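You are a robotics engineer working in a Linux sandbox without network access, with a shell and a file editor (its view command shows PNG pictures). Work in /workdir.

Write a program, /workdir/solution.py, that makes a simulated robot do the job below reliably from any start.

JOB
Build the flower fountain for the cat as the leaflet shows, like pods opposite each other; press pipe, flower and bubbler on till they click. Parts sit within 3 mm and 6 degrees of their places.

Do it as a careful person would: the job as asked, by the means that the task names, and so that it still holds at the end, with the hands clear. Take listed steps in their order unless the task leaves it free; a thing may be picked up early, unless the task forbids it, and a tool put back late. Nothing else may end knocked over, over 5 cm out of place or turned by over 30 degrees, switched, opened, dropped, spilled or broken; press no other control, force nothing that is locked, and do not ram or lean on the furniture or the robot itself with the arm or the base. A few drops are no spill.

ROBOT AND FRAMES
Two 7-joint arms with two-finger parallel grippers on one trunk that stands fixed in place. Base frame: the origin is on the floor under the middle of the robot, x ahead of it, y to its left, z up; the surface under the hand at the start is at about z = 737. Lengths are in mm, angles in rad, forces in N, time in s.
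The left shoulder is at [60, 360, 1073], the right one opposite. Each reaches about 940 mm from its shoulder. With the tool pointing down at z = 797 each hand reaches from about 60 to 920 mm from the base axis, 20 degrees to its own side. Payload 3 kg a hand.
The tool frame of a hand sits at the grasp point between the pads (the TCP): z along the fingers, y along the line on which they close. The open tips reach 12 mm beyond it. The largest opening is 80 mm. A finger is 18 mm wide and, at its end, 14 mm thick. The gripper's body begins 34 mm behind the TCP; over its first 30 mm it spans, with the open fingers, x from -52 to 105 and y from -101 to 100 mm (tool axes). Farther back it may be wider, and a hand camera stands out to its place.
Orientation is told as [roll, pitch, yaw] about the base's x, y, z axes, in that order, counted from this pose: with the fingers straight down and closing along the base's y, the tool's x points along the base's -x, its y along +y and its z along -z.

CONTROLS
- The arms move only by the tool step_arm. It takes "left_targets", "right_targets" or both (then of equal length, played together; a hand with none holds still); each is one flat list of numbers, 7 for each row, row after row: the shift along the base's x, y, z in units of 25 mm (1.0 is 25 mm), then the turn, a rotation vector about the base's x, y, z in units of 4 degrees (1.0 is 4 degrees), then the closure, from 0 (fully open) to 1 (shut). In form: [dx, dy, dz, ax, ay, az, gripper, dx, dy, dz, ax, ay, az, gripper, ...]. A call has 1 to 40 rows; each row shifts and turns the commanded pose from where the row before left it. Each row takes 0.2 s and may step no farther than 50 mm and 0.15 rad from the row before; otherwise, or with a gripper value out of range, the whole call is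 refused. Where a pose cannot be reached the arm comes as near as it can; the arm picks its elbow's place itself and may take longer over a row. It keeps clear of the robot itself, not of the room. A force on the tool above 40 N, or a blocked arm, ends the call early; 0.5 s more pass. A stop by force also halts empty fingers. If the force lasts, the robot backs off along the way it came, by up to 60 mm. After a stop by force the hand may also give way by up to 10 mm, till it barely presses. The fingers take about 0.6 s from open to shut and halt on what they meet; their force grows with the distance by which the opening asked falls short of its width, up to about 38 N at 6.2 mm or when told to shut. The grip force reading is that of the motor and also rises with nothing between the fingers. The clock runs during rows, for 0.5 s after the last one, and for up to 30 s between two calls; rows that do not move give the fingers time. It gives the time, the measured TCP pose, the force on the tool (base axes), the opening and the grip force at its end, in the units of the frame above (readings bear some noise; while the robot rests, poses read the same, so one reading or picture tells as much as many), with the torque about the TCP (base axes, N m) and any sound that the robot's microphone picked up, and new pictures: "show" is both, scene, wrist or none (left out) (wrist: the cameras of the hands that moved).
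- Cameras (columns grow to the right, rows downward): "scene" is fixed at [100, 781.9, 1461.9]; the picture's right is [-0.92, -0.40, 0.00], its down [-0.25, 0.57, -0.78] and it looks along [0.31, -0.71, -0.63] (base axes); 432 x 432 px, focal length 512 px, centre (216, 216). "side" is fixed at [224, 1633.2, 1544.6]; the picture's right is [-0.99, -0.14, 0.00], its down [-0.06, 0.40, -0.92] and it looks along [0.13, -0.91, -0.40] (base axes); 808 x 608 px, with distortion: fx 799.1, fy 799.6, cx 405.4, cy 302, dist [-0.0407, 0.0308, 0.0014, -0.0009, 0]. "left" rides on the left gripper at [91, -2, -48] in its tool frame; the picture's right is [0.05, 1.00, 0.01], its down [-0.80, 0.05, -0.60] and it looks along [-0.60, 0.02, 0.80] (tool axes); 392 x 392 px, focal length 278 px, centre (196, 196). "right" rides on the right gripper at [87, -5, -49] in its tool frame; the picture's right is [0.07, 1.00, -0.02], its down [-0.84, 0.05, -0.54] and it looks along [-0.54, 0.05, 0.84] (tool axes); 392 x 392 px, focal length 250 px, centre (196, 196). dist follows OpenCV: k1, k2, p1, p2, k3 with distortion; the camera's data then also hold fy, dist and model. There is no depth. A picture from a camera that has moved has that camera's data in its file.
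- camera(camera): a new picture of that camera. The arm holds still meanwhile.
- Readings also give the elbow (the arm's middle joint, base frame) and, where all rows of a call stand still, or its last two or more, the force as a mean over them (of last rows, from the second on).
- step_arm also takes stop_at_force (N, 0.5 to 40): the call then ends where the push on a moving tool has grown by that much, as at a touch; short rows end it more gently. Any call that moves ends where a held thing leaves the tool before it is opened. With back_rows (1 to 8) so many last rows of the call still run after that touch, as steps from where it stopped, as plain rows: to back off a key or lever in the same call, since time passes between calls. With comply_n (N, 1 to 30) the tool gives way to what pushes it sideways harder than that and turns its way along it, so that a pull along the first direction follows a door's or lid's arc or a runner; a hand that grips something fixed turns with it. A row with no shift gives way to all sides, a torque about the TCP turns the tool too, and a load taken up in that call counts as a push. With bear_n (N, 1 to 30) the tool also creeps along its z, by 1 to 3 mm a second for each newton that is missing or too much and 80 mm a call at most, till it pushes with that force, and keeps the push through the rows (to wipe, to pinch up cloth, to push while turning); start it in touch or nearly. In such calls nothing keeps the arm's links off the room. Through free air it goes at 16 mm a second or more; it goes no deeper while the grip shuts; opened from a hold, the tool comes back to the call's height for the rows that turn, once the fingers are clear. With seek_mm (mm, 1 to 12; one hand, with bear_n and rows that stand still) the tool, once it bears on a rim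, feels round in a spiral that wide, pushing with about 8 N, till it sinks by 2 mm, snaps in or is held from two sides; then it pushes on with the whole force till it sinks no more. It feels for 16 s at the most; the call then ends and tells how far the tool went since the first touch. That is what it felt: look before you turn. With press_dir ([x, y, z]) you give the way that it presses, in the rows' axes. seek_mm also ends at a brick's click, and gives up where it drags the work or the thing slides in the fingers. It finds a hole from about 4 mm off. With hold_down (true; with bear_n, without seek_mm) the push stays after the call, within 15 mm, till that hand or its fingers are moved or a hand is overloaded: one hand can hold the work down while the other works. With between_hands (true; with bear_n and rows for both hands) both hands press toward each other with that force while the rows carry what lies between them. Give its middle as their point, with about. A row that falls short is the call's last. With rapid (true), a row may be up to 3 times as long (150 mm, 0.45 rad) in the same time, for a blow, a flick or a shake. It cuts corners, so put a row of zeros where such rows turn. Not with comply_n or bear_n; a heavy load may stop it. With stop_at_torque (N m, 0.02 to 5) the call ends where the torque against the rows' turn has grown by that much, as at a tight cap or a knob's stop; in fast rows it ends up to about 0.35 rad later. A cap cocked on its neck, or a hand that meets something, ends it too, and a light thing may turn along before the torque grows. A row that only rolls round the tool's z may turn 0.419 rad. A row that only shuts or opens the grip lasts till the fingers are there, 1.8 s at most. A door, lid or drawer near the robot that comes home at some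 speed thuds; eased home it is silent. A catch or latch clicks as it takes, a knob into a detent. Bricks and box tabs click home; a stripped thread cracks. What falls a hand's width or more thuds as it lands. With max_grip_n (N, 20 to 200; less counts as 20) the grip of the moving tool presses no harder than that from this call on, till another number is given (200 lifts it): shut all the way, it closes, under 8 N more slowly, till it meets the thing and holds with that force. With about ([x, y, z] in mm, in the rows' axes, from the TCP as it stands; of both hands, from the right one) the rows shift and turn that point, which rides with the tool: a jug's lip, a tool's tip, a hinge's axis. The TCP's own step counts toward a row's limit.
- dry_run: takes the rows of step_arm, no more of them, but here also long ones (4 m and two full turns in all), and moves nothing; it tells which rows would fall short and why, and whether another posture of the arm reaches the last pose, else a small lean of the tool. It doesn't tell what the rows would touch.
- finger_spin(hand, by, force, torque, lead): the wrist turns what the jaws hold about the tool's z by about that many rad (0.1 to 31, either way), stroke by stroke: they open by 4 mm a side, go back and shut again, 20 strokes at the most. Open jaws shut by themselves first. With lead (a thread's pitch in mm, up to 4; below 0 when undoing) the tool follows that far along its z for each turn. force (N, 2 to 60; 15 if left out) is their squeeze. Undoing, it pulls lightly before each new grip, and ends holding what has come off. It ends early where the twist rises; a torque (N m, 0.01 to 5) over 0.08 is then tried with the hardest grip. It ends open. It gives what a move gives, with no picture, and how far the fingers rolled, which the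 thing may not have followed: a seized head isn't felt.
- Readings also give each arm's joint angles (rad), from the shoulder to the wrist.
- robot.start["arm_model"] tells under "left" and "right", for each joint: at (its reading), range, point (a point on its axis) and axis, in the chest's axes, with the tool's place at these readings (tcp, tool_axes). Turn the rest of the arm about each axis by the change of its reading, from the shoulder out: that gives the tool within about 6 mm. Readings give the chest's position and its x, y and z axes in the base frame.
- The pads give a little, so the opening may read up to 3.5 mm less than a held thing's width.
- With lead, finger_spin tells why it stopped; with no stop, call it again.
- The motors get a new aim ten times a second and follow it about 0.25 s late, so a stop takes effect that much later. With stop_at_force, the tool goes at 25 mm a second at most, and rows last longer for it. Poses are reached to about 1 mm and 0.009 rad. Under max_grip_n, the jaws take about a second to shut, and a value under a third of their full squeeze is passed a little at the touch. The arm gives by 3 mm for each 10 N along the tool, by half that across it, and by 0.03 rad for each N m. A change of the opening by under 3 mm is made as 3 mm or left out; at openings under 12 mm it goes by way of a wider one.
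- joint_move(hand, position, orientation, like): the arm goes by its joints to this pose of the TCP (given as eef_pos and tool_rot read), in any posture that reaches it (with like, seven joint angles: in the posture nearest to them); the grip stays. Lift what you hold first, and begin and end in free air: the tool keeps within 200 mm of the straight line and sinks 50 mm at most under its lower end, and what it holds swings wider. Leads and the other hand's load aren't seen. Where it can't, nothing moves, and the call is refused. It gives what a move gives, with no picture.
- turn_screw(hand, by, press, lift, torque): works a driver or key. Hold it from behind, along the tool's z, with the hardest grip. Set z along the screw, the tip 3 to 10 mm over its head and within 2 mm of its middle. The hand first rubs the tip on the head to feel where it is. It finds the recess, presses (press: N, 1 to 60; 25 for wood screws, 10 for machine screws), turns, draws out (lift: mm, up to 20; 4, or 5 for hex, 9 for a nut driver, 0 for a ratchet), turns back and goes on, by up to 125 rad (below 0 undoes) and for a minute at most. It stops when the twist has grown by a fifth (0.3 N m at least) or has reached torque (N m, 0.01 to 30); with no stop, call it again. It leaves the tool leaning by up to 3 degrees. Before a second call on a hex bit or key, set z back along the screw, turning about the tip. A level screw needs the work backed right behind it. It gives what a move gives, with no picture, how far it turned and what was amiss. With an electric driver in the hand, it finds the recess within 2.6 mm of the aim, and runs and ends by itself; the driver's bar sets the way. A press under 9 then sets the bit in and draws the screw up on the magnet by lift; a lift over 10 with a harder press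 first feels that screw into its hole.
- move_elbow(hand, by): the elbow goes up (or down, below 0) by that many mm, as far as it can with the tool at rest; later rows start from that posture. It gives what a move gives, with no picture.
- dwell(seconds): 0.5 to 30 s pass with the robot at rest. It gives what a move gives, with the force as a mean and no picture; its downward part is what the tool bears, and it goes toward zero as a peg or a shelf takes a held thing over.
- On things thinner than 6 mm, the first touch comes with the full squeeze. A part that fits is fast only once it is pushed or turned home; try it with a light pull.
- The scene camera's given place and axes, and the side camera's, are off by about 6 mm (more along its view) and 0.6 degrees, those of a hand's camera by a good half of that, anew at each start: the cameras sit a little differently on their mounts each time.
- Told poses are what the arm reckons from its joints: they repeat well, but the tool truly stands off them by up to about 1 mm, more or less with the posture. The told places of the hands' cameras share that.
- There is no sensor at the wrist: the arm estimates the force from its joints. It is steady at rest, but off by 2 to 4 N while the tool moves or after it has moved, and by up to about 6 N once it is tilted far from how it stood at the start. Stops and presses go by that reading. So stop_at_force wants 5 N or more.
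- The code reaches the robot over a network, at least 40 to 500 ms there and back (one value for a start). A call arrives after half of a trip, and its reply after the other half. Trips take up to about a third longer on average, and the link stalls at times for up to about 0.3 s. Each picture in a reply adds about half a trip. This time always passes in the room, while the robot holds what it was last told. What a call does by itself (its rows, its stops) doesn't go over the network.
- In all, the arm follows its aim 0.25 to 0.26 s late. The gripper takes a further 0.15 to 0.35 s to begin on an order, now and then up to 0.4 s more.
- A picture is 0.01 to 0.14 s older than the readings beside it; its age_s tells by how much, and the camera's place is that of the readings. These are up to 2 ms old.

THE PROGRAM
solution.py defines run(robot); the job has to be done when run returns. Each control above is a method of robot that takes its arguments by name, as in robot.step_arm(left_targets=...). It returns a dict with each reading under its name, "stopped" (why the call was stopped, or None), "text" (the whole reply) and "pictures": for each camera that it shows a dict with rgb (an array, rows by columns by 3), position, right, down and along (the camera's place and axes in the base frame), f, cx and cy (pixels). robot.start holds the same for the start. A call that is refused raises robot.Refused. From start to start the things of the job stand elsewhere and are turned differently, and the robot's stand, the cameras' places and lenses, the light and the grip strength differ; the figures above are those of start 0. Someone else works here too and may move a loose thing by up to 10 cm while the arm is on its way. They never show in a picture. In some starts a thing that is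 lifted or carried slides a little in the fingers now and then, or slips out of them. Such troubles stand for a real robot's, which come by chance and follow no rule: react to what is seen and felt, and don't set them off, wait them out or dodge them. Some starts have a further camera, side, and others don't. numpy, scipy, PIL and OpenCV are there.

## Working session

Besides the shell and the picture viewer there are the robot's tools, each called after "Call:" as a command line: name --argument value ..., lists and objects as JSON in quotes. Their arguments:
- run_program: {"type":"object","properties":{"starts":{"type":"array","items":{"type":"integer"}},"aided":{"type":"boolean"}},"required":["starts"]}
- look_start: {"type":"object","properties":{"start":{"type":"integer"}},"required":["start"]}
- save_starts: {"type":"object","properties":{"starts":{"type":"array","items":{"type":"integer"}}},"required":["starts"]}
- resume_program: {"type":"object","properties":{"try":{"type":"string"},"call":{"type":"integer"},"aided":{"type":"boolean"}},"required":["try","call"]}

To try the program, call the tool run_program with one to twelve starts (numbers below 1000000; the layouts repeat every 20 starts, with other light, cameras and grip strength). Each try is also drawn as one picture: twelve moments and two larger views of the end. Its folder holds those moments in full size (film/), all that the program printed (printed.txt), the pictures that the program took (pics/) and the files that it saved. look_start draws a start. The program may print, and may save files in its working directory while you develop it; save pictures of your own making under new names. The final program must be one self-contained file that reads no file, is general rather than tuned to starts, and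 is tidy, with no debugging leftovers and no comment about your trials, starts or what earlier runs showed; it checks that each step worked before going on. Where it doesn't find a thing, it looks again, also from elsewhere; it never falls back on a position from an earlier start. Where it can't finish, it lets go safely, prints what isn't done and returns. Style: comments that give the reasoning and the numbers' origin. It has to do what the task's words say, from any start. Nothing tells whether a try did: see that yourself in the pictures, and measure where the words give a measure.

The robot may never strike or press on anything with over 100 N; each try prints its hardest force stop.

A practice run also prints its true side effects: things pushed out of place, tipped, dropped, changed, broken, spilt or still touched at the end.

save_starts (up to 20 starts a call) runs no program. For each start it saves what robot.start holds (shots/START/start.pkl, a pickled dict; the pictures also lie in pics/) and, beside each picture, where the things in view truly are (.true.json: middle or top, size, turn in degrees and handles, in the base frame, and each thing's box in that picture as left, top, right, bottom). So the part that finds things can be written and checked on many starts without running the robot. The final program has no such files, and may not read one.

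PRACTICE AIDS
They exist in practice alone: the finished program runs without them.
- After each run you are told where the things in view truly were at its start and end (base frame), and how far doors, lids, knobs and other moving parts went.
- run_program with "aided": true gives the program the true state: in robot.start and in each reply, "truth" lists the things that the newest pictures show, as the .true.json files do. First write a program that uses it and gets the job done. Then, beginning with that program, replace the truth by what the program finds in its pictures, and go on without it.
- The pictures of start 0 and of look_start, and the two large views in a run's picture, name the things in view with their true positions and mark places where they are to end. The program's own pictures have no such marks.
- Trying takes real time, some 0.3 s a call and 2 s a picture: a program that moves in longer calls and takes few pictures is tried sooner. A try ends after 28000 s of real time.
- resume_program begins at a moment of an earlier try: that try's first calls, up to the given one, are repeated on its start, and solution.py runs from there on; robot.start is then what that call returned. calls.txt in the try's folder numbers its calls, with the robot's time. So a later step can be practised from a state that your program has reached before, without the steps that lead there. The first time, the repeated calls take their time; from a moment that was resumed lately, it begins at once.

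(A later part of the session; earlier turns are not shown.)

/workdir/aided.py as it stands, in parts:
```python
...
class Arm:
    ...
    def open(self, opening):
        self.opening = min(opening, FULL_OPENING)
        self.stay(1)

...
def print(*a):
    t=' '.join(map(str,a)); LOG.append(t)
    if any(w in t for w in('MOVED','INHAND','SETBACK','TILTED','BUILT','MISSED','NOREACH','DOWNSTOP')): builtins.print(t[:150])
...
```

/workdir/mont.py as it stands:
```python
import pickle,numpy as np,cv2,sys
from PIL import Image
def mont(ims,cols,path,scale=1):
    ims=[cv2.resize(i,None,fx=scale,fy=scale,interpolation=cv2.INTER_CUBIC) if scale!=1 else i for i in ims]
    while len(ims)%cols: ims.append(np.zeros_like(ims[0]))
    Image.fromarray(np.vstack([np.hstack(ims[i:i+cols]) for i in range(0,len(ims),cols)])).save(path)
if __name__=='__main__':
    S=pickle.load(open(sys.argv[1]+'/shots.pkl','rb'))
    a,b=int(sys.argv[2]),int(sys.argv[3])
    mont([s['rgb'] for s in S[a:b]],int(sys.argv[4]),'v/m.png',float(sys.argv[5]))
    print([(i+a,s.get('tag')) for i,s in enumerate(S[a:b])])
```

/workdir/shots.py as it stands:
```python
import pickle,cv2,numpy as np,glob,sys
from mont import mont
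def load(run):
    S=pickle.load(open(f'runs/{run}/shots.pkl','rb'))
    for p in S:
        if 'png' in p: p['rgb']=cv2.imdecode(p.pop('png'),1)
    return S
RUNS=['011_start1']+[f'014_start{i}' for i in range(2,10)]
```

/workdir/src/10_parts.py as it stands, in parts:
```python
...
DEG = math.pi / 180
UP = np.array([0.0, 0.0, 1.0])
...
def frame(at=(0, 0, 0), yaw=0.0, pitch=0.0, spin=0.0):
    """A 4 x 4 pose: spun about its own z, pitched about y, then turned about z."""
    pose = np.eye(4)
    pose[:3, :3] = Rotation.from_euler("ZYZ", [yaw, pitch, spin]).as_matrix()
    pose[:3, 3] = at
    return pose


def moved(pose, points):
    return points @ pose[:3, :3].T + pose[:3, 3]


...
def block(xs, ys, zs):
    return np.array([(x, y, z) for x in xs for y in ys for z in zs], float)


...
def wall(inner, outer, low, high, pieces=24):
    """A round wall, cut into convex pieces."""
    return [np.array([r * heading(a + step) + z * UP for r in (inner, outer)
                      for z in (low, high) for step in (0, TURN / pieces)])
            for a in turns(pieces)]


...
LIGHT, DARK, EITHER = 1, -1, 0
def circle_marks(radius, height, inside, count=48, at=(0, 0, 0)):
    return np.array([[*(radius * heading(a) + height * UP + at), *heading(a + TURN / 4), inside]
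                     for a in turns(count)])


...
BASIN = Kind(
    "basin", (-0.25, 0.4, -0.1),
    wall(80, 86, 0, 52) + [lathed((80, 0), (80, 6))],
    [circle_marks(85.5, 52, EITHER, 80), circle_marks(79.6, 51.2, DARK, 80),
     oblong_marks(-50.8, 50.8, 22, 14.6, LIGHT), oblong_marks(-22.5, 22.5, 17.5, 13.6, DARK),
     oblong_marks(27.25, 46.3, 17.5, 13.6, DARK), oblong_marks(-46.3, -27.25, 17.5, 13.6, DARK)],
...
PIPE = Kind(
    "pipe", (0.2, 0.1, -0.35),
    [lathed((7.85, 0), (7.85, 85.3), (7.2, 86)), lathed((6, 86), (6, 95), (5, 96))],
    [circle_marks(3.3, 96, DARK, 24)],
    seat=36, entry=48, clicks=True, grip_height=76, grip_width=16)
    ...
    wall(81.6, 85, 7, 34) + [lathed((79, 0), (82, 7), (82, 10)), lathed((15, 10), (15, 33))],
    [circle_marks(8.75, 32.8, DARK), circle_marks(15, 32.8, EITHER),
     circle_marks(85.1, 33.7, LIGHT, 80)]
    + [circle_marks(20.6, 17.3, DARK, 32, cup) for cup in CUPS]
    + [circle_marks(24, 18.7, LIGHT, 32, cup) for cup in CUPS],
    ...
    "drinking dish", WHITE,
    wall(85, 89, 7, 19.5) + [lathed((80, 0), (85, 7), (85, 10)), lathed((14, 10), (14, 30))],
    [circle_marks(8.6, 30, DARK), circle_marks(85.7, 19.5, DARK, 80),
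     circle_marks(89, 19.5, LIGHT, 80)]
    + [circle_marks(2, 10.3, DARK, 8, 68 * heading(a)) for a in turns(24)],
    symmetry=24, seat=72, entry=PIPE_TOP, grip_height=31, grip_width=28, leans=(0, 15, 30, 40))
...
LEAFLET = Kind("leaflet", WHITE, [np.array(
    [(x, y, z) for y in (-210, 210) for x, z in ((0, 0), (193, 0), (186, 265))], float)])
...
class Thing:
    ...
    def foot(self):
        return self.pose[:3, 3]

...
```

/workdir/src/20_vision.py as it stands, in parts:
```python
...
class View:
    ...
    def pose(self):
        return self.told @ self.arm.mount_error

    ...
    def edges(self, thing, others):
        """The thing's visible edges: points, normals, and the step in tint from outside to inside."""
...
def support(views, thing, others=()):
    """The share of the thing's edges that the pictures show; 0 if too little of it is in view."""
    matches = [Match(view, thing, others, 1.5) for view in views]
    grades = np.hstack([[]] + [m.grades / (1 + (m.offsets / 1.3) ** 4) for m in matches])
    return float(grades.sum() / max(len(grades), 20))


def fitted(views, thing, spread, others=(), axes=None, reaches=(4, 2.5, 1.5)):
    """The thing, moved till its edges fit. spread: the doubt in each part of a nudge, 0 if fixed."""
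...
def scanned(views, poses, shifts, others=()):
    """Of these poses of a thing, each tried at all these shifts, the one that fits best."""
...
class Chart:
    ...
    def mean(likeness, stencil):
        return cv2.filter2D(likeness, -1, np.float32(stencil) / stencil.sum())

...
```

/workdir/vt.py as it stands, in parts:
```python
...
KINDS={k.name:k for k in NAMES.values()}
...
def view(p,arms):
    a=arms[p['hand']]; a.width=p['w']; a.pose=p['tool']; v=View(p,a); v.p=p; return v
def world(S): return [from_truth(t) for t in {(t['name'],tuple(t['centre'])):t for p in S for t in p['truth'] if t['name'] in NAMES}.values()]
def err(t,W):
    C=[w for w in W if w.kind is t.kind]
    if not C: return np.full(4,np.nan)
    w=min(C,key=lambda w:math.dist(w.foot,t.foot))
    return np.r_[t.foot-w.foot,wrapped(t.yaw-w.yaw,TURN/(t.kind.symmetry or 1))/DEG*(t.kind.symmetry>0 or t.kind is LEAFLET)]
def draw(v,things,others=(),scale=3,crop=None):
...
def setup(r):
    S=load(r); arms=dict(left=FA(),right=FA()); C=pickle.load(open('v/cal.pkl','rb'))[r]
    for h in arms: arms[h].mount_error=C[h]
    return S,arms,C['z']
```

```bash
cd /workdir && python - <<'E'
s=open('src/10_parts.py').read()
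s=s.replace('circle_marks(85.5, 52, EITHER, 80), circle_marks(79.6, 51.2, DARK, 80)','circle_marks(85.5, 51.5, EITHER, 80), circle_marks(79.6, 50.7, DARK, 80)')
s=s.replace('22, 14.6, LIGHT','22, 14.2, LIGHT').replace('17.5, 13.6, DARK','17.5, 13, DARK').replace('27.25','27.3')
s=s.replace('circle_marks(8.75, 32.8, DARK), circle_marks(15, 32.8, EITHER)','circle_marks(8.7, 33.3, DARK), circle_marks(15, 33, EITHER)').replace('85.1, 33.7','85.1, 33.5').replace('20.6, 17.3','20.6, 17')
s=s.replace('circle_marks(85.7, 19.5,','circle_marks(85.5, 19.8,').replace('circle_marks(89, 19.5,','circle_marks(89, 20,').replace('(2, 10.3, DARK','(2, 10.1, DARK').replace('wall(85, 89, 7, 19.5)','wall(85, 89, 7, 20)')
open('src/10_parts.py','w').write(s)
E
python t_vis1.py > /tmp/v1.txt; grep -E "leaflet" /tmp/v1.txt | cut -c1-60 | paste - - -
cat > t_vis4.py <<'E'
from vt import *
rng=np.random.default_rng(0)
R={};I=[]
for r in RUNS:
    S,arms,z=setup(r)
    for i,p in enumerate(S):
        if p['tag'] in('site','after'):
            v=view(p,arms); W=world([p]); B=[w for w in W if w.kind is BASIN]
            if not B: continue
            G=[w for w in W if math.dist(w.foot[:2],B[0].foot[:2])<60 and w.kind is not LEAFLET]
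            for w in G: w.pose[2,3]=z+w.kind.seat
            F=[]
            for w in G:
                O=[o for o in G if o is not w]; n=len(v.edges(w,O)[0])
                if n<20: continue
                t=Thing(w.kind,w.pose.copy()); t.pose[:2,3]+=rng.normal(0,.7,2)
                f=fitted([v],t,(3,3,0,0,0,.1*(t.kind.symmetry>0)),O); e=err(f,W); su=support([v],f,O); F.append(f)
                R.setdefault((p['tag'],w.kind.name,min(len(G)-1,6) if len(G)<10 else len(G)-1),[]).append([*e[[0,1,3]],su,n])
            if r==sys.argv[1] and p['tag']==sys.argv[2]: I.append(draw(v,F,F,1))
for k in sorted(R):
    a=np.array(R[k]); print(*k,len(a),'rms %.2f max %.1f yaw %.1f'%(np.sqrt((a[:,:2]**2).sum(1).mean()),np.hypot(*a[:,:2].T).max(),abs(a[:,2]).max()),'su %.2f min %.2f n %d'%(a[:,3].mean(),a[:,3].min(),a[:,4].mean()))
mont(I[:12],4,'v/m.png')
E
python t_vis4.py 014_start4 site | paste - -
```

```text
   leaflet [ 2.59  0.98 -0.33  0.11] 0.78 12.9s	   leaflet [ 3.74  3.67  0.02 -0.38] 0.67 12.2s	   leaflet [ 3.48 -2.08  0.06  0.23] 0.68 12.4s
   leaflet [4.35 1.77 0.41 0.2 ] 0.74 14.2s	   leaflet [ 6.44  0.22 -0.82 -0.43] 0.66 10.1s	   leaflet [ 2.98  2.55 -0.13 -0.08] 0.78 12.7s
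   leaflet [ 2.82 -1.04 -0.61 -0.12] 0.69 12.3s	   leaflet [ 4.27  2.39 -0.92 -0.37] 0.64 10.8s	   leaflet [ 3.78 -5.33 -0.7   0.  ] 0.74 10.9s
after basin 1 9 rms 0.76 max 1.3 yaw 0.5 su 0.88 min 0.77 n 259	after basin 2 9 rms 0.90 max 1.8 yaw 0.6 su 0.83 min 0.68 n 210
after basin 3 8 rms 1.01 max 2.0 yaw 0.5 su 0.86 min 0.79 n 191	after basin 4 7 rms 0.83 max 1.1 yaw 0.6 su 0.87 min 0.81 n 243
after basin 6 2 rms 0.85 max 1.0 yaw 0.0 su 0.93 min 0.92 n 28	after basin 9 1 rms 1.34 max 1.3 yaw 0.0 su 0.95 min 0.95 n 29
after bubbler 13 6 rms 0.78 max 1.1 yaw 0.0 su 0.92 min 0.87 n 50	after charcoal pod 6 24 rms 1.43 max 3.3 yaw 0.0 su 0.74 min 0.36 n 79
after charcoal pod 9 12 rms 1.00 max 1.6 yaw 0.0 su 0.70 min 0.59 n 109	after drinking dish 10 6 rms 0.73 max 1.2 yaw 0.5 su 0.92 min 0.88 n 335
after drinking dish 11 6 rms 0.69 max 1.3 yaw 0.9 su 0.91 min 0.86 n 335	after drinking dish 12 6 rms 0.45 max 0.8 yaw 0.5 su 0.94 min 0.90 n 299
after drinking dish 13 6 rms 0.48 max 0.9 yaw 0.5 su 0.95 min 0.93 n 314	after filter carrier 5 6 rms 0.53 max 1.0 yaw 0.4 su 0.89 min 0.86 n 300
after filter carrier 6 18 rms 0.72 max 1.2 yaw 0.4 su 0.81 min 0.66 n 283	after filter carrier 9 6 rms 0.68 max 1.0 yaw 0.3 su 0.71 min 0.68 n 250
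after filter carrier 12 1 rms 1.67 max 1.7 yaw 0.0 su 0.10 min 0.10 n 22	after flower 12 6 rms 0.70 max 1.1 yaw 0.4 su 0.85 min 0.80 n 248
after flower 13 6 rms 0.56 max 0.9 yaw 0.6 su 0.81 min 0.75 n 165	after foam block 2 9 rms 1.40 max 2.6 yaw 0.7 su 0.76 min 0.64 n 68
after foam block 3 16 rms 1.34 max 2.4 yaw 1.7 su 0.75 min 0.58 n 67	after foam block 4 14 rms 1.02 max 2.2 yaw 4.7 su 0.80 min 0.65 n 56
after leaf collar 11 6 rms 1.08 max 1.8 yaw 0.4 su 0.77 min 0.71 n 204	after leaf collar 12 6 rms 0.76 max 1.2 yaw 0.7 su 0.75 min 0.60 n 111
after leaf collar 13 6 rms 0.92 max 1.2 yaw 0.7 su 0.76 min 0.67 n 69	after pipe 4 7 rms 0.83 max 1.2 yaw 0.0 su 0.55 min 0.49 n 147
after pipe 5 6 rms 0.92 max 1.9 yaw 0.0 su 0.74 min 0.47 n 72	after pipe 6 18 rms 0.92 max 1.9 yaw 0.0 su 0.68 min 0.50 n 94
after pipe 9 6 rms 0.87 max 1.6 yaw 0.0 su 0.77 min 0.46 n 96	after pipe 10 6 rms 1.03 max 1.5 yaw 0.0 su 0.95 min 0.92 n 76
after pipe 11 6 rms 0.63 max 0.8 yaw 0.0 su 0.78 min 0.70 n 57	after pump 1 9 rms 1.46 max 2.0 yaw 0.4 su 0.83 min 0.70 n 114
after pump 2 9 rms 1.29 max 2.4 yaw 0.5 su 0.88 min 0.78 n 95	after pump 3 8 rms 3.20 max 5.3 yaw 0.6 su 0.80 min 0.61 n 98
after pump 4 7 rms 1.40 max 2.6 yaw 1.5 su 0.73 min 0.65 n 77	after resin pod 6 12 rms 0.95 max 1.7 yaw 0.0 su 0.87 min 0.79 n 94
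after resin pod 9 12 rms 0.91 max 1.4 yaw 0.0 su 0.84 min 0.72 n 71	site basin 0 9 rms 0.70 max 1.2 yaw 0.5 su 0.93 min 0.88 n 304
site basin 1 10 rms 0.84 max 1.6 yaw 0.6 su 0.85 min 0.74 n 269	site basin 2 8 rms 0.89 max 1.6 yaw 0.6 su 0.85 min 0.75 n 250
site basin 3 9 rms 0.84 max 1.3 yaw 0.6 su 0.85 min 0.81 n 237	site basin 4 11 rms 0.70 max 1.2 yaw 0.6 su 0.86 min 0.81 n 260
site charcoal pod 6 25 rms 0.87 max 2.0 yaw 0.0 su 0.70 min 0.56 n 91	site charcoal pod 9 12 rms 0.92 max 2.2 yaw 0.0 su 0.73 min 0.67 n 81
site drinking dish 10 6 rms 0.75 max 1.3 yaw 0.9 su 0.93 min 0.91 n 325	site drinking dish 11 6 rms 0.73 max 1.3 yaw 0.6 su 0.96 min 0.94 n 296
site drinking dish 12 6 rms 0.78 max 1.1 yaw 0.5 su 0.94 min 0.88 n 289	site filter carrier 5 7 rms 0.56 max 1.2 yaw 0.4 su 0.92 min 0.88 n 389
site filter carrier 6 19 rms 0.63 max 1.1 yaw 0.4 su 0.81 min 0.74 n 344	site filter carrier 9 6 rms 0.67 max 1.0 yaw 0.4 su 0.72 min 0.67 n 309
site flower 12 6 rms 0.75 max 1.0 yaw 0.4 su 0.89 min 0.86 n 331	site foam block 2 8 rms 0.66 max 1.0 yaw 0.9 su 0.82 min 0.71 n 66
site foam block 3 18 rms 0.92 max 1.8 yaw 1.9 su 0.83 min 0.70 n 63	site foam block 4 22 rms 1.11 max 1.8 yaw 1.4 su 0.85 min 0.69 n 51
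site leaf collar 11 6 rms 0.87 max 1.1 yaw 0.6 su 0.84 min 0.80 n 253	site leaf collar 12 6 rms 0.72 max 1.1 yaw 1.0 su 0.56 min 0.47 n 53
site pipe 4 11 rms 0.63 max 1.1 yaw 0.0 su 0.50 min 0.44 n 78	site pipe 5 7 rms 0.79 max 1.1 yaw 0.0 su 0.83 min 0.71 n 75
site pipe 6 19 rms 1.13 max 4.0 yaw 0.0 su 0.79 min 0.35 n 77	site pipe 9 6 rms 0.74 max 1.2 yaw 0.0 su 0.86 min 0.76 n 69
site pipe 10 6 rms 0.68 max 1.0 yaw 0.0 su 0.87 min 0.80 n 65	site pipe 11 6 rms 0.68 max 1.0 yaw 0.0 su 0.63 min 0.54 n 61
site pump 1 10 rms 0.72 max 1.0 yaw 0.5 su 0.93 min 0.83 n 110	site pump 2 8 rms 0.65 max 1.1 yaw 0.6 su 0.87 min 0.75 n 107
site pump 3 9 rms 1.39 max 2.6 yaw 1.8 su 0.72 min 0.64 n 95	site pump 4 11 rms 0.93 max 1.5 yaw 0.6 su 0.89 min 0.74 n 74
site resin pod 6 12 rms 0.70 max 1.2 yaw 0.0 su 0.86 min 0.80 n 90	site resin pod 9 12 rms 0.88 max 1.8 yaw 0.0 su 0.87 min 0.80 n 82
```

View /workdir/v/m.png

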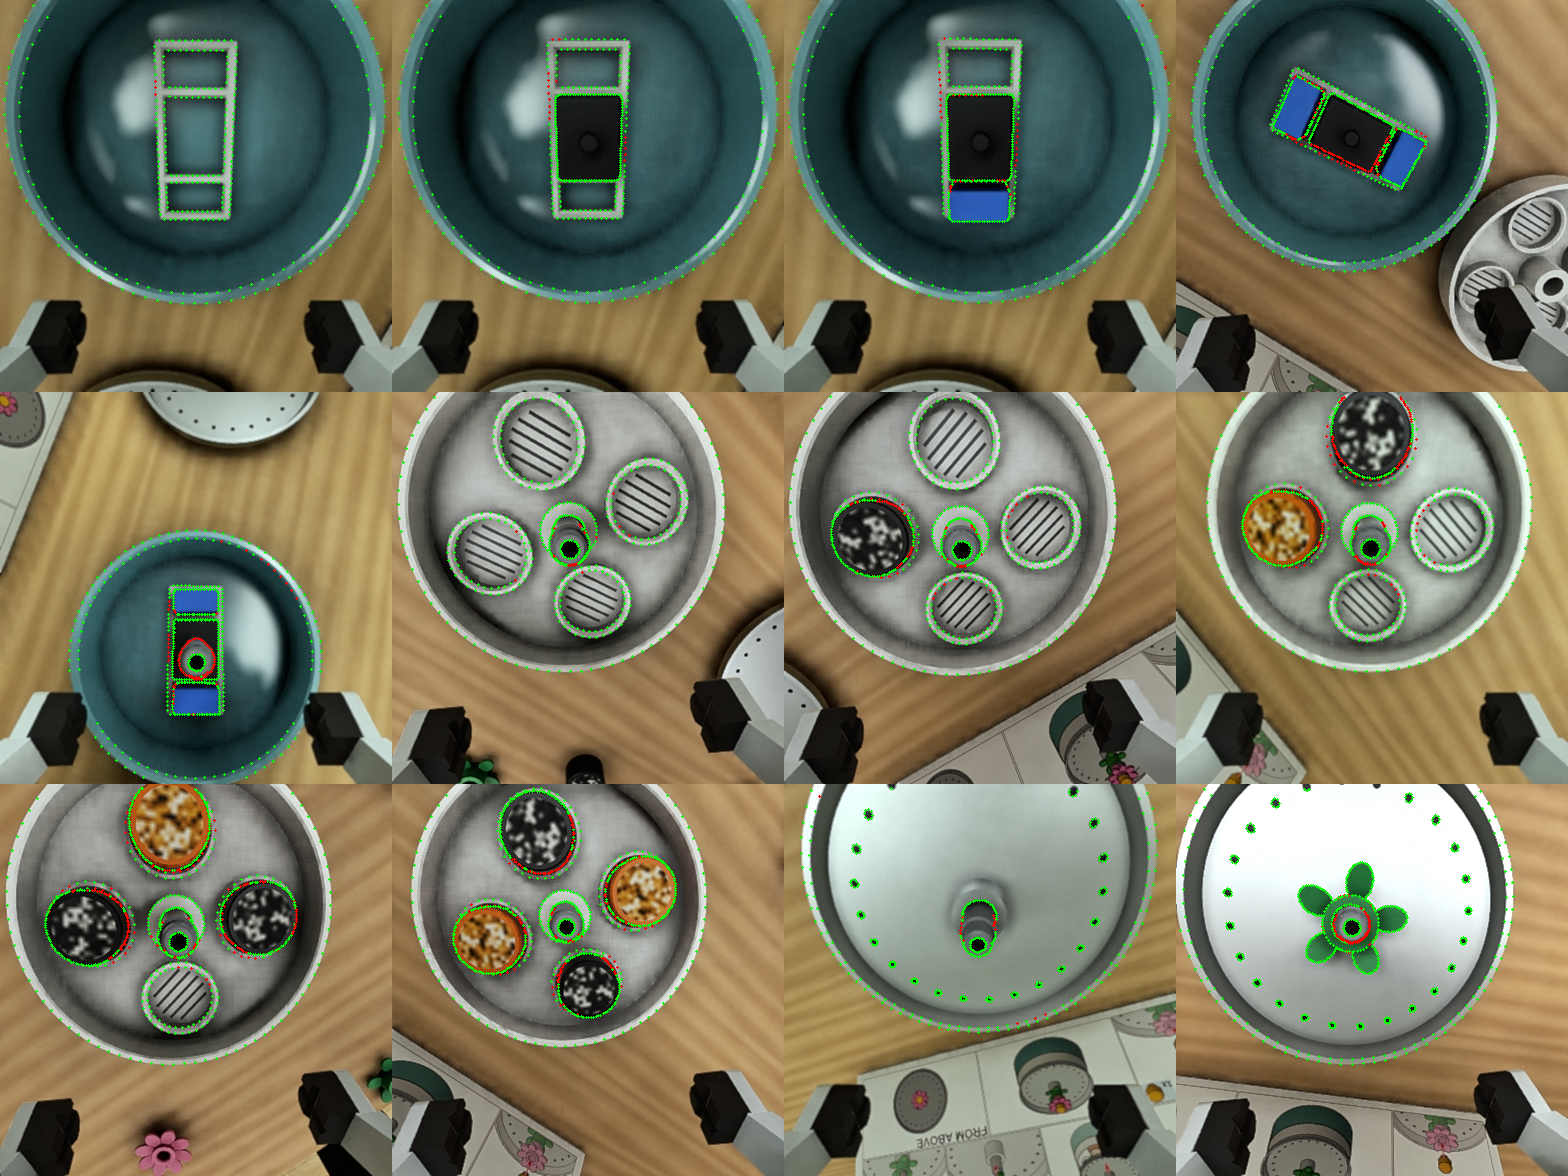

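```bash
cd /workdir && cat > t_vis5.py <<'E'
from vt import *
R={};I=[]
def inhand(v,tool,t):
    axes=frame(moved(t.pose,UP*t.kind.grip_height),math.atan2(-tool[0,1],tool[1,1]))
    sh=block(np.arange(-3,3.1,.75),(0,),np.arange(-9,2.1,.5))@axes[:3,:3].T
    u=scanned([v],[t],block((0,),(0,),np.arange(-10,2.1,.5)))
    u=fitted([v],u,(1,.5,5,0,.02,.1*(t.kind.symmetry>0)),(),axes,(6,4,2.5,1.5))
    return u,(u.foot-t.foot)@axes[:3,:3]
for r in RUNS:
    S,arms,z=setup(r)
    for i,p in enumerate(S):
        if p['tag'] in('ref','lift','over') and p['held'] is not None:
            if p['tag']=='ref': k=KINDS[p['thing'][0]]
            v=view(p,arms); W=world([p]); t=Thing(k,p['tool']@p['held'])
            u,d=inhand(v,p['tool'],t); su=support([v],u); e=err(u,W); e0=err(t,W)
            if k is PIPE: e[:2]+=(u.middle-u.foot)[:2]
            R.setdefault((k.name,p['tag']),[]).append([*d,u.tilt/DEG,*e,su])
            if abs(e[:3]).max()>1.7 or abs(e0[:3]).max()>1.7 or su<.5: print(r[-2:],i,p['tag'],k.name,'seen',d,'tilt %.1f'%(u.tilt/DEG),'err',e,'true',-e0,'%.2f'%su)
            if r==sys.argv[1] and p['tag']=='over': I.append(draw(v,[u],(),1))
for k in sorted(R):
    a=np.array(R[k]); a=a[~np.isnan(a).any(1)]; print(*k,len(a),'d mean',a[:,:4].mean(0),'sd',a[:,:2].std(0),'ez %.2f %.2f'%(a[:,6].mean(),a[:,6].std()),'su %.2f min %.2f'%(a[:,8].mean(),a[:,8].min()))
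mont(I[1:13],4,'v/m.png')
E
python t_vis5.py 014_start7
```

```text
t1 49 over pipe seen [ 2.8  -0.06 -0.85] tilt 1.2 err [ 1.51  1.34 -1.35  0.  ] true [-0.   -0.39  0.5  -0.  ] 0.44
t1 53 ref pipe seen [ 3.36 -0.1  -0.25] tilt 1.3 err [ 1.03  1.11 -0.25  0.  ] true [ 0.86  0.19  0.   -0.  ] 0.43
t1 54 lift pipe seen [ 3.26 -0.04 -0.15] tilt 1.2 err [ 1.68  1.04 -0.75 -0.  ] true [0.16 0.29 0.6  0.  ] 0.47
t1 55 over pipe seen [ 2.69 -0.17  0.05] tilt 1.3 err [ 0.98  0.6   0.05 -0.  ] true [ 0.27  0.54 -0.    0.  ] 0.42
t1 76 over resin pod seen [-0.2  -0.14  0.17] tilt 0.3 err [ 0.02  0.11  0.17 -0.  ] true [ 0.16  0.05 -0.    0.  ] 0.26
t1 83 over charcoal pod seen [ 0.09  0.1  -0.35] tilt 0.3 err [ 0.45  0.36 -0.85 -0.  ] true [-0.34 -0.43  0.5   0.  ] 0.44
t1 90 over resin pod seen [-0.33 -0.24 -1.05] tilt 0.4 err [-0.08  0.44 -1.25  0.  ] true [-0.22 -0.72  0.2  -0.  ] 0.42
t3 30 over pump seen [-0.33 -0.32 -5.9 ] tilt 0.5 err [ 0.44 -0.49 -0.9   0.28] true [-0.31  0.05 -5.    0.28] 0.94
t3 47 over foam block seen [-0.96  0.04 -2.91] tilt 0.5 err [-0.23 -0.74 -1.11  0.3 ] true [-0.23 -0.09 -1.8  -0.2 ] 0.65
t3 73 over charcoal pod seen [0.48 0.05 0.27] tilt 0.3 err [ 0.04  0.07 -0.23  0.  ] true [-0.49 -0.27  0.5  -0.  ] 0.33
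t3 81 over resin pod seen [-0.41 -0.39 -0.12] tilt 0.4 err [-0.07  0.5  -0.71 -0.  ] true [-0.43 -0.23  0.6   0.  ] 0.37
t3 89 over charcoal pod seen [ 0.54 -0.13  1.41] tilt 0.5 err [ 0.26 -0.23  1.01 -0.  ] true [0.29 0.27 0.4  0.  ] 0.35
t3 106 over drinking dish seen [-0.42 -0.27 -4.06] tilt 0.5 err [ 0.14 -0.8  -1.06 -0.34] true [-0.46  0.41 -3.    0.21] 0.90
t3 130 lift bubbler seen [ 0.31 -0.2  -1.87] tilt 0.5 err [ 0.76 -0.4  -2.17 -0.  ] true [-0.41  0.3   0.3   0.  ] 0.91
t4 46 over foam block seen [ 0.13 -0.1  -3.4 ] tilt 0.5 err [0.36 0.25 0.1  1.01] true [-0.44 -0.4  -3.5   0.04] 0.58
t4 54 over pipe seen [-0.92  0.19  0.52] tilt 0.2 err [-0.79  0.04 -0.28  0.  ] true [ 0.13 -0.45  0.8  -0.  ] 0.34
t4 80 over resin pod seen [ 0.16 -0.05 -0.11] tilt 0.8 err [0.24 0.41 0.28 0.  ] true [-0.15 -0.54 -0.4  -0.  ] 0.36
t4 88 over charcoal pod seen [ 0.43  0.38 -0.3 ] tilt 0.8 err [0.08 0.76 0.1  0.  ] true [-0.14 -0.18 -0.41 -0.  ] 0.39
t4 96 over resin pod seen [ 0.3  -0.01  0.63] tilt 0.6 err [-0.37 -0.27  0.03 -0.  ] true [0.13 0.45 0.6  0.  ] 0.37
t6 36 over foam block seen [ 3.09  0.15 -1.05] tilt 0.8 err [ 2.59 -2.35 -1.05 -0.3 ] true [-0.23  0.36 -0.    0.02] 0.79
t6 44 over foam block seen [-2.12 -0.21  1.4 ] tilt 0.2 err [-1.7   1.55  1.11  0.41] true [ 0.   -0.26  0.3  -0.06] 0.78
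t6 50 ref pipe seen [ 2.99 -0.12 -5.09] tilt 1.2 err [ 1.74  0.96 -5.09  0.  ] true [ 0.14 -0.37 -0.   -0.  ] 0.77
t6 51 lift pipe seen [ 2.55  0.11 -4.89] tilt 1.0 err [ 2.13  0.58 -4.79  0.  ] true [-0.56  0.13 -0.1  -0.  ] 0.84
t6 52 over pipe seen [ 1.11 -0.1  -7.17] tilt 0.5 err [ 0.39  1.21 -7.67  0.  ] true [ 0.2 -0.8  0.5 -0. ] 0.48
t6 70 over charcoal pod seen [ 0.11 -0.23  0.05] tilt 0.9 err [-0.34  0.75  0.25  0.  ] true [ 0.12 -0.86 -0.2  -0.  ] 0.41
t6 78 over resin pod seen [ 0.17  0.17 -1.35] tilt 0.0 err [-0.14  0.96  0.35  0.  ] true [ 0.31 -0.79 -1.7  -0.  ] 0.37
t6 86 over charcoal pod seen [ 0.8   0.01 -0.22] tilt 0.0 err [-0.15  1.57 -0.02  0.  ] true [ 0.1  -0.77 -0.2  -0.  ] 0.34
t6 94 over resin pod seen [ 0.08  0.32 -0.37] tilt 0.1 err [-0.2   0.17  0.13  0.  ] true [ 0.13 -0.5  -0.5  -0.  ] 0.32
t7 45 over foam block seen [ 2.88 -0.04 -3.15] tilt 1.1 err [ 1.78  2.2  -0.95 -0.09] true [-0.15  0.17 -2.2  -0.41] 0.54
t7 52 lift pipe seen [ 1.03 -0.55 -4.68] tilt 0.6 err [ 0.04 -1.11 -4.48 -0.  ] true [ 0.56  0.64 -0.2  -0.  ] 0.74
t7 53 over pipe seen [-0.28 -0.45 -5.76] tilt 0.1 err [ 0.62 -1.68 -4.76  0.  ] true [-0.64  1.19 -1.   -0.  ] 0.39
t7 61 lift filter carrier seen [-1.2  -0.2  -0.93] tilt 0.7 err [-0.51 -0.13  0.96 -0.03] true [-0.22 -0.84 -1.89 -0.57] 0.93
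t7 62 over filter carrier seen [-0.9  -0.22 -4.56] tilt 0.4 err [-0.3   0.28 -0.26 -0.01] true [-0.02 -1.15 -4.31 -5.05] 0.92
t7 72 over charcoal pod seen [ 0.43 -0.01 -1.02] tilt 0.2 err [ 1.03 -0.03 -0.02  0.  ] true [-1.09  0.46 -1.   -0.  ] 0.32
t7 80 over resin pod seen [-0.08 -0.03 -1.02] tilt 0.4 err [-0.17  0.49  0.68  0.  ] true [ 0.25 -0.45 -1.7  -0.  ] 0.30
t7 86 ref charcoal pod seen [ 0.18 -0.5  -1.75] tilt 0.3 err [-0.18 -0.15 -1.75  0.  ] true [-0.35  0.07 -0.   -0.  ] 0.88
t7 88 over charcoal pod seen [-1.76  0.36 -1.2 ] tilt 0.1 err [ 0.17  1.51 -0.41 -0.  ] true [-0.08  0.29 -0.8   0.  ] 0.47
t7 96 over resin pod seen [-1.06 -0.4   0.1 ] tilt 0.4 err [ 0.2  -0.82  0.5  -0.  ] true [-1.19  0.25 -0.4   0.  ] 0.33
t8 25 ref pump seen [ 0.93 -0.51 -2.04] tilt 0.3 err [ 0.99 -0.47 -2.04 -0.9 ] true [-0.01  0.07 -0.   -0.  ] 0.90
t9 35 over foam block seen [-1.29  0.18  0.45] tilt 1.3 err [ 0.34 -1.8  -0.04  0.27] true [ 0.    0.54  0.49 -0.3 ] 0.74
t9 52 over pipe seen [ 0.98  0.15 -0.82] tilt 0.7 err [ 1.43 -0.61 -0.43  0.  ] true [-1.16  1.04 -0.4  -0.  ] 0.49
t9 70 over charcoal pod seen [ 0.64 -0.23 -3.42] tilt 0.3 err [-0.67 -0.06 -3.42 -0.  ] true [ 0.16  0.52 -0.    0.  ] 0.33
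t9 88 over charcoal pod seen [-0.52  0.52 -9.93] tilt 0.1 err [ -0.28   0.92 -10.13  -0.  ] true [-0.   -0.25  0.2   0.  ] 0.29
t9 96 over resin pod seen [-0.68 -0.09 -0.13] tilt 0.6 err [ 0.73 -0.99 -0.13  0.  ] true [-0.9   0.32 -0.   -0.  ] 0.37
bubbler lift 6 d mean [ 0.43 -0.12 -1.1   0.28] sd [0.47 0.13] ez -1.16 0.83 su 0.88 min 0.81
bubbler over 6 d mean [-0.26  0.01 -0.12  0.51] sd [0.42 0.05] ez -0.29 0.69 su 0.94 min 0.87
bubbler ref 6 d mean [ 0.32 -0.12 -0.63  0.29] sd [0.9  0.08] ez -0.63 0.85 su 0.88 min 0.82
charcoal pod lift 12 d mean [ 0.55 -0.04 -0.35  0.37] sd [0.44 0.18] ez -0.44 0.53 su 0.98 min 0.93
charcoal pod over 12 d mean [ 0.2   0.06 -1.26  0.4 ] sd [0.69 0.24] ez -1.13 2.91 su 0.43 min 0.29
charcoal pod ref 12 d mean [ 0.5  -0.08 -0.45  0.17] sd [0.42 0.21] ez -0.45 0.59 su 0.94 min 0.86
drinking dish lift 6 d mean [ 0.29  0.04 -0.05  0.3 ] sd [0.23 0.27] ez 0.27 0.45 su 0.96 min 0.94
drinking dish over 6 d mean [-0.01 -0.08 -0.81  0.39] sd [0.37 0.14] ez 0.06 0.86 su 0.94 min 0.90
drinking dish ref 6 d mean [ 0.11 -0.04 -0.29  0.04] sd [0.27 0.19] ez -0.29 0.42 su 0.96 min 0.94
filter carrier lift 6 d mean [-0.38 -0.09  0.03  0.52] sd [0.56 0.26] ez 0.58 0.64 su 0.94 min 0.93
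filter carrier over 6 d mean [-0.12 -0.13 -0.67  0.43] sd [0.53 0.1 ] ez 0.32 0.72 su 0.93 min 0.91
filter carrier ref 6 d mean [-0.07 -0.13 -0.14  0.15] sd [0.56 0.28] ez -0.14 0.61 su 0.94 min 0.93
flower lift 6 d mean [-0.05  0.02 -0.1   0.31] sd [0.37 0.23] ez -0.24 0.54 su 0.77 min 0.74
flower over 6 d mean [-0.07  0.09  0.03  0.42] sd [0.53 0.17] ez -0.07 0.65 su 0.76 min 0.72
flower ref 6 d mean [-0.3   0.03 -0.01  0.14] sd [0.41 0.24] ez -0.18 0.55 su 0.77 min 0.72
foam block lift 17 d mean [-0.39  0.04 -0.01  0.34] sd [0.64 0.16] ez -0.01 0.47 su 0.71 min 0.58
foam block over 17 d mean [ 0.09  0.   -0.72  0.52] sd [1.28 0.14] ez -0.20 0.83 su 0.69 min 0.50
foam block ref 17 d mean [-0.64  0.08  0.02  0.22] sd [0.66 0.18] ez -0.16 0.50 su 0.76 min 0.51
leaf collar lift 6 d mean [ 0.24  0.01 -0.55  0.14] sd [0.3  0.26] ez -0.74 0.52 su 0.81 min 0.80
leaf collar over 6 d mean [ 0.33  0.09 -0.66  0.46] sd [0.47 0.19] ez -0.38 0.48 su 0.80 min 0.76
leaf collar ref 6 d mean [ 0.03 -0.1  -0.46  0.15] sd [0.46 0.27] ez -0.46 0.36 su 0.81 min 0.80
pipe lift 9 d mean [ 0.81 -0.18 -1.16  0.69] sd [1.25 0.25] ez -1.50 1.88 su 0.77 min 0.47
pipe over 8 d mean [ 0.82 -0.13 -2.05  0.62] sd [1.38 0.23] ez -2.16 2.51 su 0.48 min 0.34
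pipe ref 9 d mean [ 1.02 -0.18 -1.06  0.52] sd [1.25 0.11] ez -1.06 1.51 su 0.74 min 0.43
pump lift 9 d mean [ 0.38 -0.16 -0.49  0.35] sd [0.39 0.29] ez -0.51 0.56 su 0.94 min 0.90
pump over 9 d mean [ 0.13 -0.16 -1.13  0.48] sd [0.44 0.27] ez -0.25 0.28 su 0.91 min 0.86
pump ref 9 d mean [ 0.27 -0.18 -0.66  0.29] sd [0.32 0.18] ez -0.66 0.66 su 0.92 min 0.85
resin pod lift 12 d mean [ 0.38 -0.01 -0.09  0.16] sd [0.4  0.19] ez -0.15 0.48 su 0.93 min 0.87
resin pod over 12 d mean [-0.18 -0.02 -0.27  0.4 ] sd [0.39 0.25] ez 0.10 0.55 su 0.44 min 0.26
resin pod ref 12 d mean [-0.08  0.03  0.05  0.57] sd [0.38 0.18] ez 0.05 0.54 su 0.90 min 0.78
```

View /workdir/v/m.png

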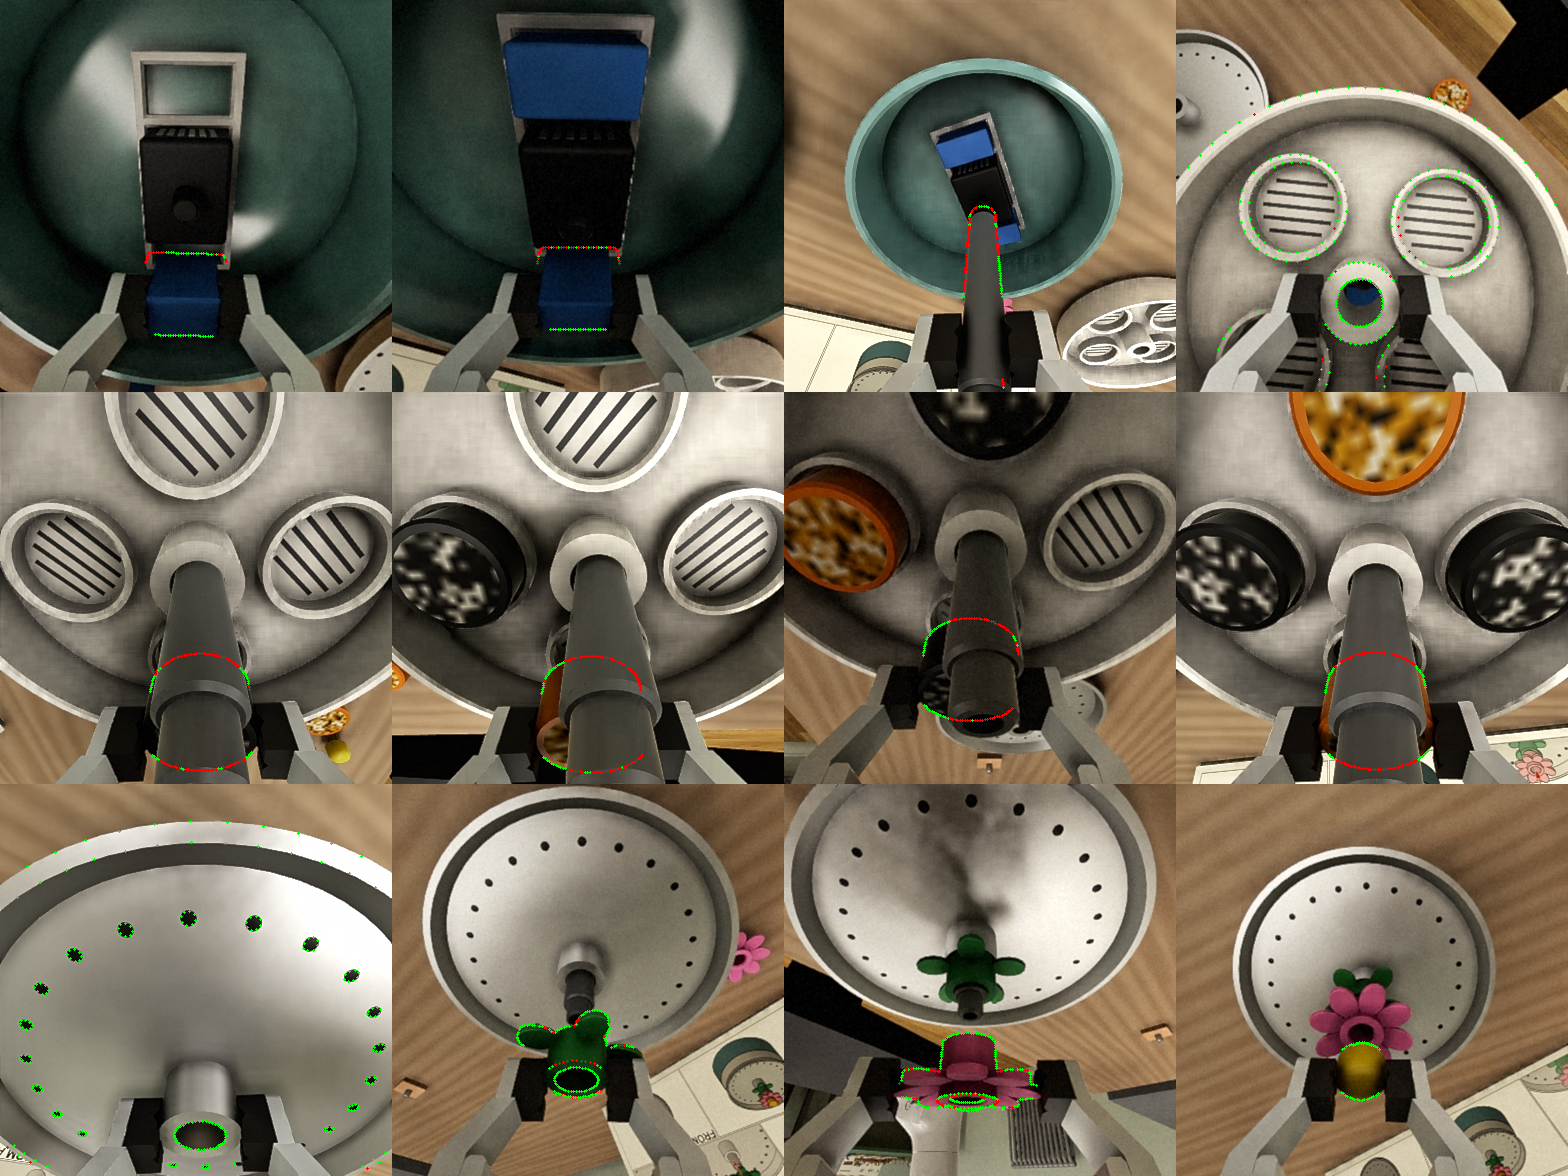

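```bash
cd /workdir && for r in 014_start3 014_start4 014_start6 014_start7 014_start8 014_start9; do echo == $r; awk '/^(pipe|flower|bubbler|leaf)/{p=1;print $1; next} /^[a-z]/{p=0} p&&/touch|press|SEEK|eased|RESULT/' runs/$r/log.txt | sed -E 's/\[[-0-9. ]+\] F//; s/ w [0-9.]+ [0-9.]+//; s/basin.*//' | tr -s ' ' | tr '\n' ';' | sed 's/;\(pipe\|flower\|bubbler\|leaf\)/\n\1/g' | cut -c1-420; echo; done; grep -h SEEK runs/014*/log.txt | cut -c1-330
```

```text
== 014_start3
pipe; touch gap 1.3 248.3 [-0.9, -0.3, 0.4] ; press gap -0.1 249.8 [-4.5, -4.5, 18.7] ['heard: snap']; eased 251.2 [2.3, -0.8, 1.6] ; RESULT pipe [0. 0. 0.] 0 
leaf; touch gap 0.2 543.2 [-0.3, -0.3, -1.0] ; RESULT leaf collar [0.1 1.1 0. ] 0 
flower; touch gap 1.2 582.9 [0.9, -0.7, 0.1] ; press gap 0.9 584.3 [-1.8, 1.4, 19.6] ; press gap 0.2 585.7 [-3.4, 2.8, 29.7] ['heard: snap']; eased 587.2 [1.1, -0.8, 3.4] ; RESULT flower [0. 0. 0.] 0 
bubbler; touch gap 1.5 626.0 [-0.4, -0.1, 2.0] ; press gap 0.2 627.4 [-2.2, -3.8, 19.3] ['heard: snap']; eased 628.9 [0.7, -0.8, 1.5] ; RESULT bubbler [0. 0. 1.] 0 ;

== 014_start4
pipe; touch gap 0.3 231.2 [-0.9, -0.2, 1.9] ; press gap -0.2 232.7 [-3.2, -1.8, 18.9] ; press gap -1.2 234.1 [-5.0, -3.5, 29.6] ['heard: snap']; eased 235.5 [0.9, 1.3, 2.9] ; RESULT pipe [0. 0. 0.] 0 
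leaf; touch gap -0.9 532.1 [-1.5, 0.4, 3.9] ; RESULT leaf collar [-0.6 -1.4 -1. ] 0 
flower; touch gap 0.1 574.5 [-1.2, -1.2, 3.3] ; press gap -1.6 575.9 [-2.5, -1.4, 18.0] ['heard: snap']; eased 577.4 [-0.9, 0.3, 2.0] ; RESULT flower [ 0. -1. 0.] 0 
bubbler; touch gap 0.4 619.8 [0.1, -0.3, -0.1] ; press gap -1.3 621.2 [-2.5, 0.9, 17.3] ['heard: snap']; eased 622.7 [0.2, -1.6, 1.3] ; RESULT bubbler [ 0. -1. 0.] 0 ;

== 014_start6
pipe; touch gap 1.3 268.6 [0.1, 0.3, 1.4] ; press gap 1.0 270.3 [-1.2, -2.1, 18.9] ; press gap -0.2 271.9 [-3.2, -4.9, 29.7] ['heard: snap']; eased 273.5 [1.9, 0.0, 2.7] ; RESULT pipe [0. 0. 0.] 0 
leaf; touch gap 0.3 579.9 [-2.1, -0.6, 7.0] ; eased 581.5 [-0.5, 0.9, 3.1] ; RESULT leaf collar [0.5 0.3 0. ] 0 
flower; touch gap 1.1 623.6 [-0.8, -2.1, 0.9] ; press gap -0.2 625.2 [-2.9, -0.7, 19.1] ['heard: snap']; eased 626.8 [1.4, -2.2, 1.5] ; RESULT flower [0. 0. 0.] 0 
bubbler; touch gap 1.6 661.9 [0.9, -1.2, 1.5] ; press gap -0.3 663.6 [-2.0, 0.7, 19.5] ['heard: snap']; eased 665.2 [1.6, -0.3, 0.8] ; RESULT bubbler [0. 0. 0.] 0 ;

== 014_start7
pipe; touch gap 1.5 252.0 [0.0, 0.4, 0.3] ; press gap 1.0 253.5 [-2.4, -3.4, 19.4] ; press gap -0.1 255.0 [-4.6, -5.1, 29.1] ['heard: snap']; eased 256.5 [1.3, 0.8, 3.6] ; RESULT pipe [0. 0. 0.] 0 
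leaf; touch gap 0.1 571.2 [0.0, 0.4, 2.7] ; RESULT leaf collar [0. 0.4 0. ] 0 
flower; touch gap 1.7 606.4 [1.0, 0.2, 0.9] ; press gap 0.0 607.9 [-2.2, 1.4, 18.4] ['heard: snap']; eased 609.4 [1.0, -0.2, 3.4] ; RESULT flower [0. 0. 0.] 0 
bubbler; touch gap 1.1 640.9 [1.1, 0.6, 1.5] ; press gap -0.6 642.6 [-1.9, 0.7, 17.0] ['heard: snap']; eased 644.1 [0.2, -0.1, 0.7] ; RESULT bubbler [0. 0. 0.] 0 ;

== 014_start8
pipe; touch gap 1.2 222.1 [1.0, 0.0, 0.1] ; press gap 0.8 223.6 [-2.2, -2.8, 19.3] ; press gap 0.0 225.1 [-3.0, -3.3, 29.1] ['heard: snap']; eased 226.5 [3.6, 1.1, 2.4] ; RESULT pipe [0. 0. 0.] 0 ;

== 014_start9
pipe
pipe; touch gap 1.3 235.1 [-0.4, -0.3, 2.0] ; press gap 0.7 236.5 [-3.4, -2.4, 19.3] ; press gap -0.2 237.8 [-5.5, -4.8, 29.1] ['heard: snap']; eased 239.2 [2.4, -0.5, 2.9] ; RESULT pipe [ 0. -0. 0.] 0 
leaf; touch gap 18.2 471.3 [-1.5, -1.0, 1.5] ; SEEK gap 0.1 474.1 [0.0, -0.1, 2.1] ['the right tool went since the first touch: [-0.7, 0.1, -18.0]', 'stopped in row 4 (right hand): it sank and bears again, or is held from two sides; the commanded pose is now the measured one']; RESULT leaf collar [0. 1.2 0. ] 0 
flower; touch gap 1.7 506.4 [-0.2, -1.3, 2.0] ; press gap 1.2 507.7 [-2.6, -4.1, 19.4] ; press gap -0.1 509.1 [-3.7, -3.7, 29.4] ['heard: snap']; eased 510.4 [0.1, -0.7, 3.2] ; RESULT flower [1. 1. 0.] 0 
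bubbler; touch gap 1.2 542.7 [-0.3, -1.9, 1.8] ; press gap -0.4 544.0 [-0.3, -0.1, 16.8] ['heard: snap']; eased 545.4 [0.5, -0.9, 3.4] ; RESULT bubbler [ 1. -0. 0.] 0 ;

  SEEK gap 5.0 139.0 [640.4 -89.3 780.1] F [-2.4, 3.1, 6.0] w 33.2 41.6 ['the right tool went since the first touch: [-4.1, -4.8, 0.0]']
  SEEK gap -0.2 178.6 [ 622.5 -121.5  773.8] F [-0.2, 0.4, 0.1] w 24.8 18.2 ['the right tool went since the first touch: [-1.2, -0.6, -6.3]', 'stopped in row 4 (right hand): it sank and bears again, or is held from two sides; the commanded pose is now the measured one']
  SEEK gap -0.0 509.0 [640.9 -87.9 846.4] F [-2.9, -1.6, 0.9] w 26.8 41.5 ['the right tool went since the first touch: [0.5, 0.4, -3.3]']
  SEEK gap -1.1 327.8 [579.6 -56.8 826.2] F [-0.9, -0.8, 1.1] w 38.4 35.2 ['the right tool went since the first touch: [-0.3, -0.2, -6.6]', 'stopped in row 4 (right hand): it sank and bears again, or is held from two sides; the commanded pose is now the measured one']
  SEEK gap -0.4 367.8 [647.5 -48.5 827.6] F [-0.4, 0.5, 2.9] w 38.4 33.6 ['the right tool went since the first touch: [0.0, -1.2, -6.2]', 'stopped in row 4 (right hand): it sank and bears again, or is held from two sides; the commanded pose is now the measured one']
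  SEEK gap -1.3 452.7 [569.6  10.8 826.5] F [-1.0, 1.2, 3.4] w 38.6 34.8 ['the right tool went since the first touch: [-1.1, 0.0, -6.6]', 'stopped in row 4 (right hand): it sank and bears again, or is held from two sides; the commanded pose is now the measured one']
  SEEK gap -0.2 147.8 [564.9 200.8 762.5] F [-0.6, -1.8, 1.5] w 33.9 27.5 ['the left tool went since the first touch: [0.2, 0.1, -5.2]', 'stopped in row 4 (left hand): it sank and bears again, or is held from two sides; the commanded pose is now the measured one']
  SEEK gap -0.1 366.9 [566.  153.1 809.4] F [0.6, -3.0, 0.6] w 39.0 26.9 ['the left tool went since the first touch: [-0.7, 0.3, -6.4]', 'stopped in row 4 (left hand): it sank and bears again, or is held from two sides; the commanded pose is now the measured one']
  SEEK gap 3.7 321.3 [513.1 118.8 821.9] F [-1.5, 0.1, -3.1] w 29.2 35.1 ['the left tool went since the first touch: [-1.7, 1.4, 0.0]']
  SEEK gap 0.1 405.2 [464.5 110.6 820.4] F [-2.7, -0.9, 0.1] w 38.4 35.9 ['the right tool went since the first touch: [0.0, -0.4, -6.6]', 'stopped in row 4 (right hand): it sank and bears again, or is held from two sides; the commanded pose is now the measured one']
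  SEEK gap 0.3 448.7 [514.9  67.3 820.7] F [0.1, 0.3, 1.5] w 38.4 36.2 ['the left tool went since the first touch: [0.1, -0.8, -6.9]', 'stopped in row 4 (left hand): it sank and bears again, or is held from two sides; the commanded pose is now the measured one']
  SEEK gap -0.3 103.1 [687.6 -94.2 778.9] F [0.4, -0.1, 1.0] w 33.6 34.6 ['the right tool went since the first touch: [-1.0, -0.2, -5.5]', 'stopped in row 4 (right hand): it sank and bears again, or is held from two sides; the commanded pose is now the measured one']
  SEEK gap -0.8 188.0 [672.9 -57.3 777. ] F [3.0, -3.6, 8.2] w 25.3 18.1 ['the left tool went since the first touch: [-0.6, 2.9, -0.5]']
  SEEK gap 0.1 474.1 [687.1 -91.9 871.6] F [0.0, -0.1, 2.1] w 23.7 34.0 ['the right tool went since the first touch: [-0.7, 0.1, -18.0]', 'stopped in row 4 (right hand): it sank and bears again, or is held from two sides; the commanded pose is now the measured one']
```

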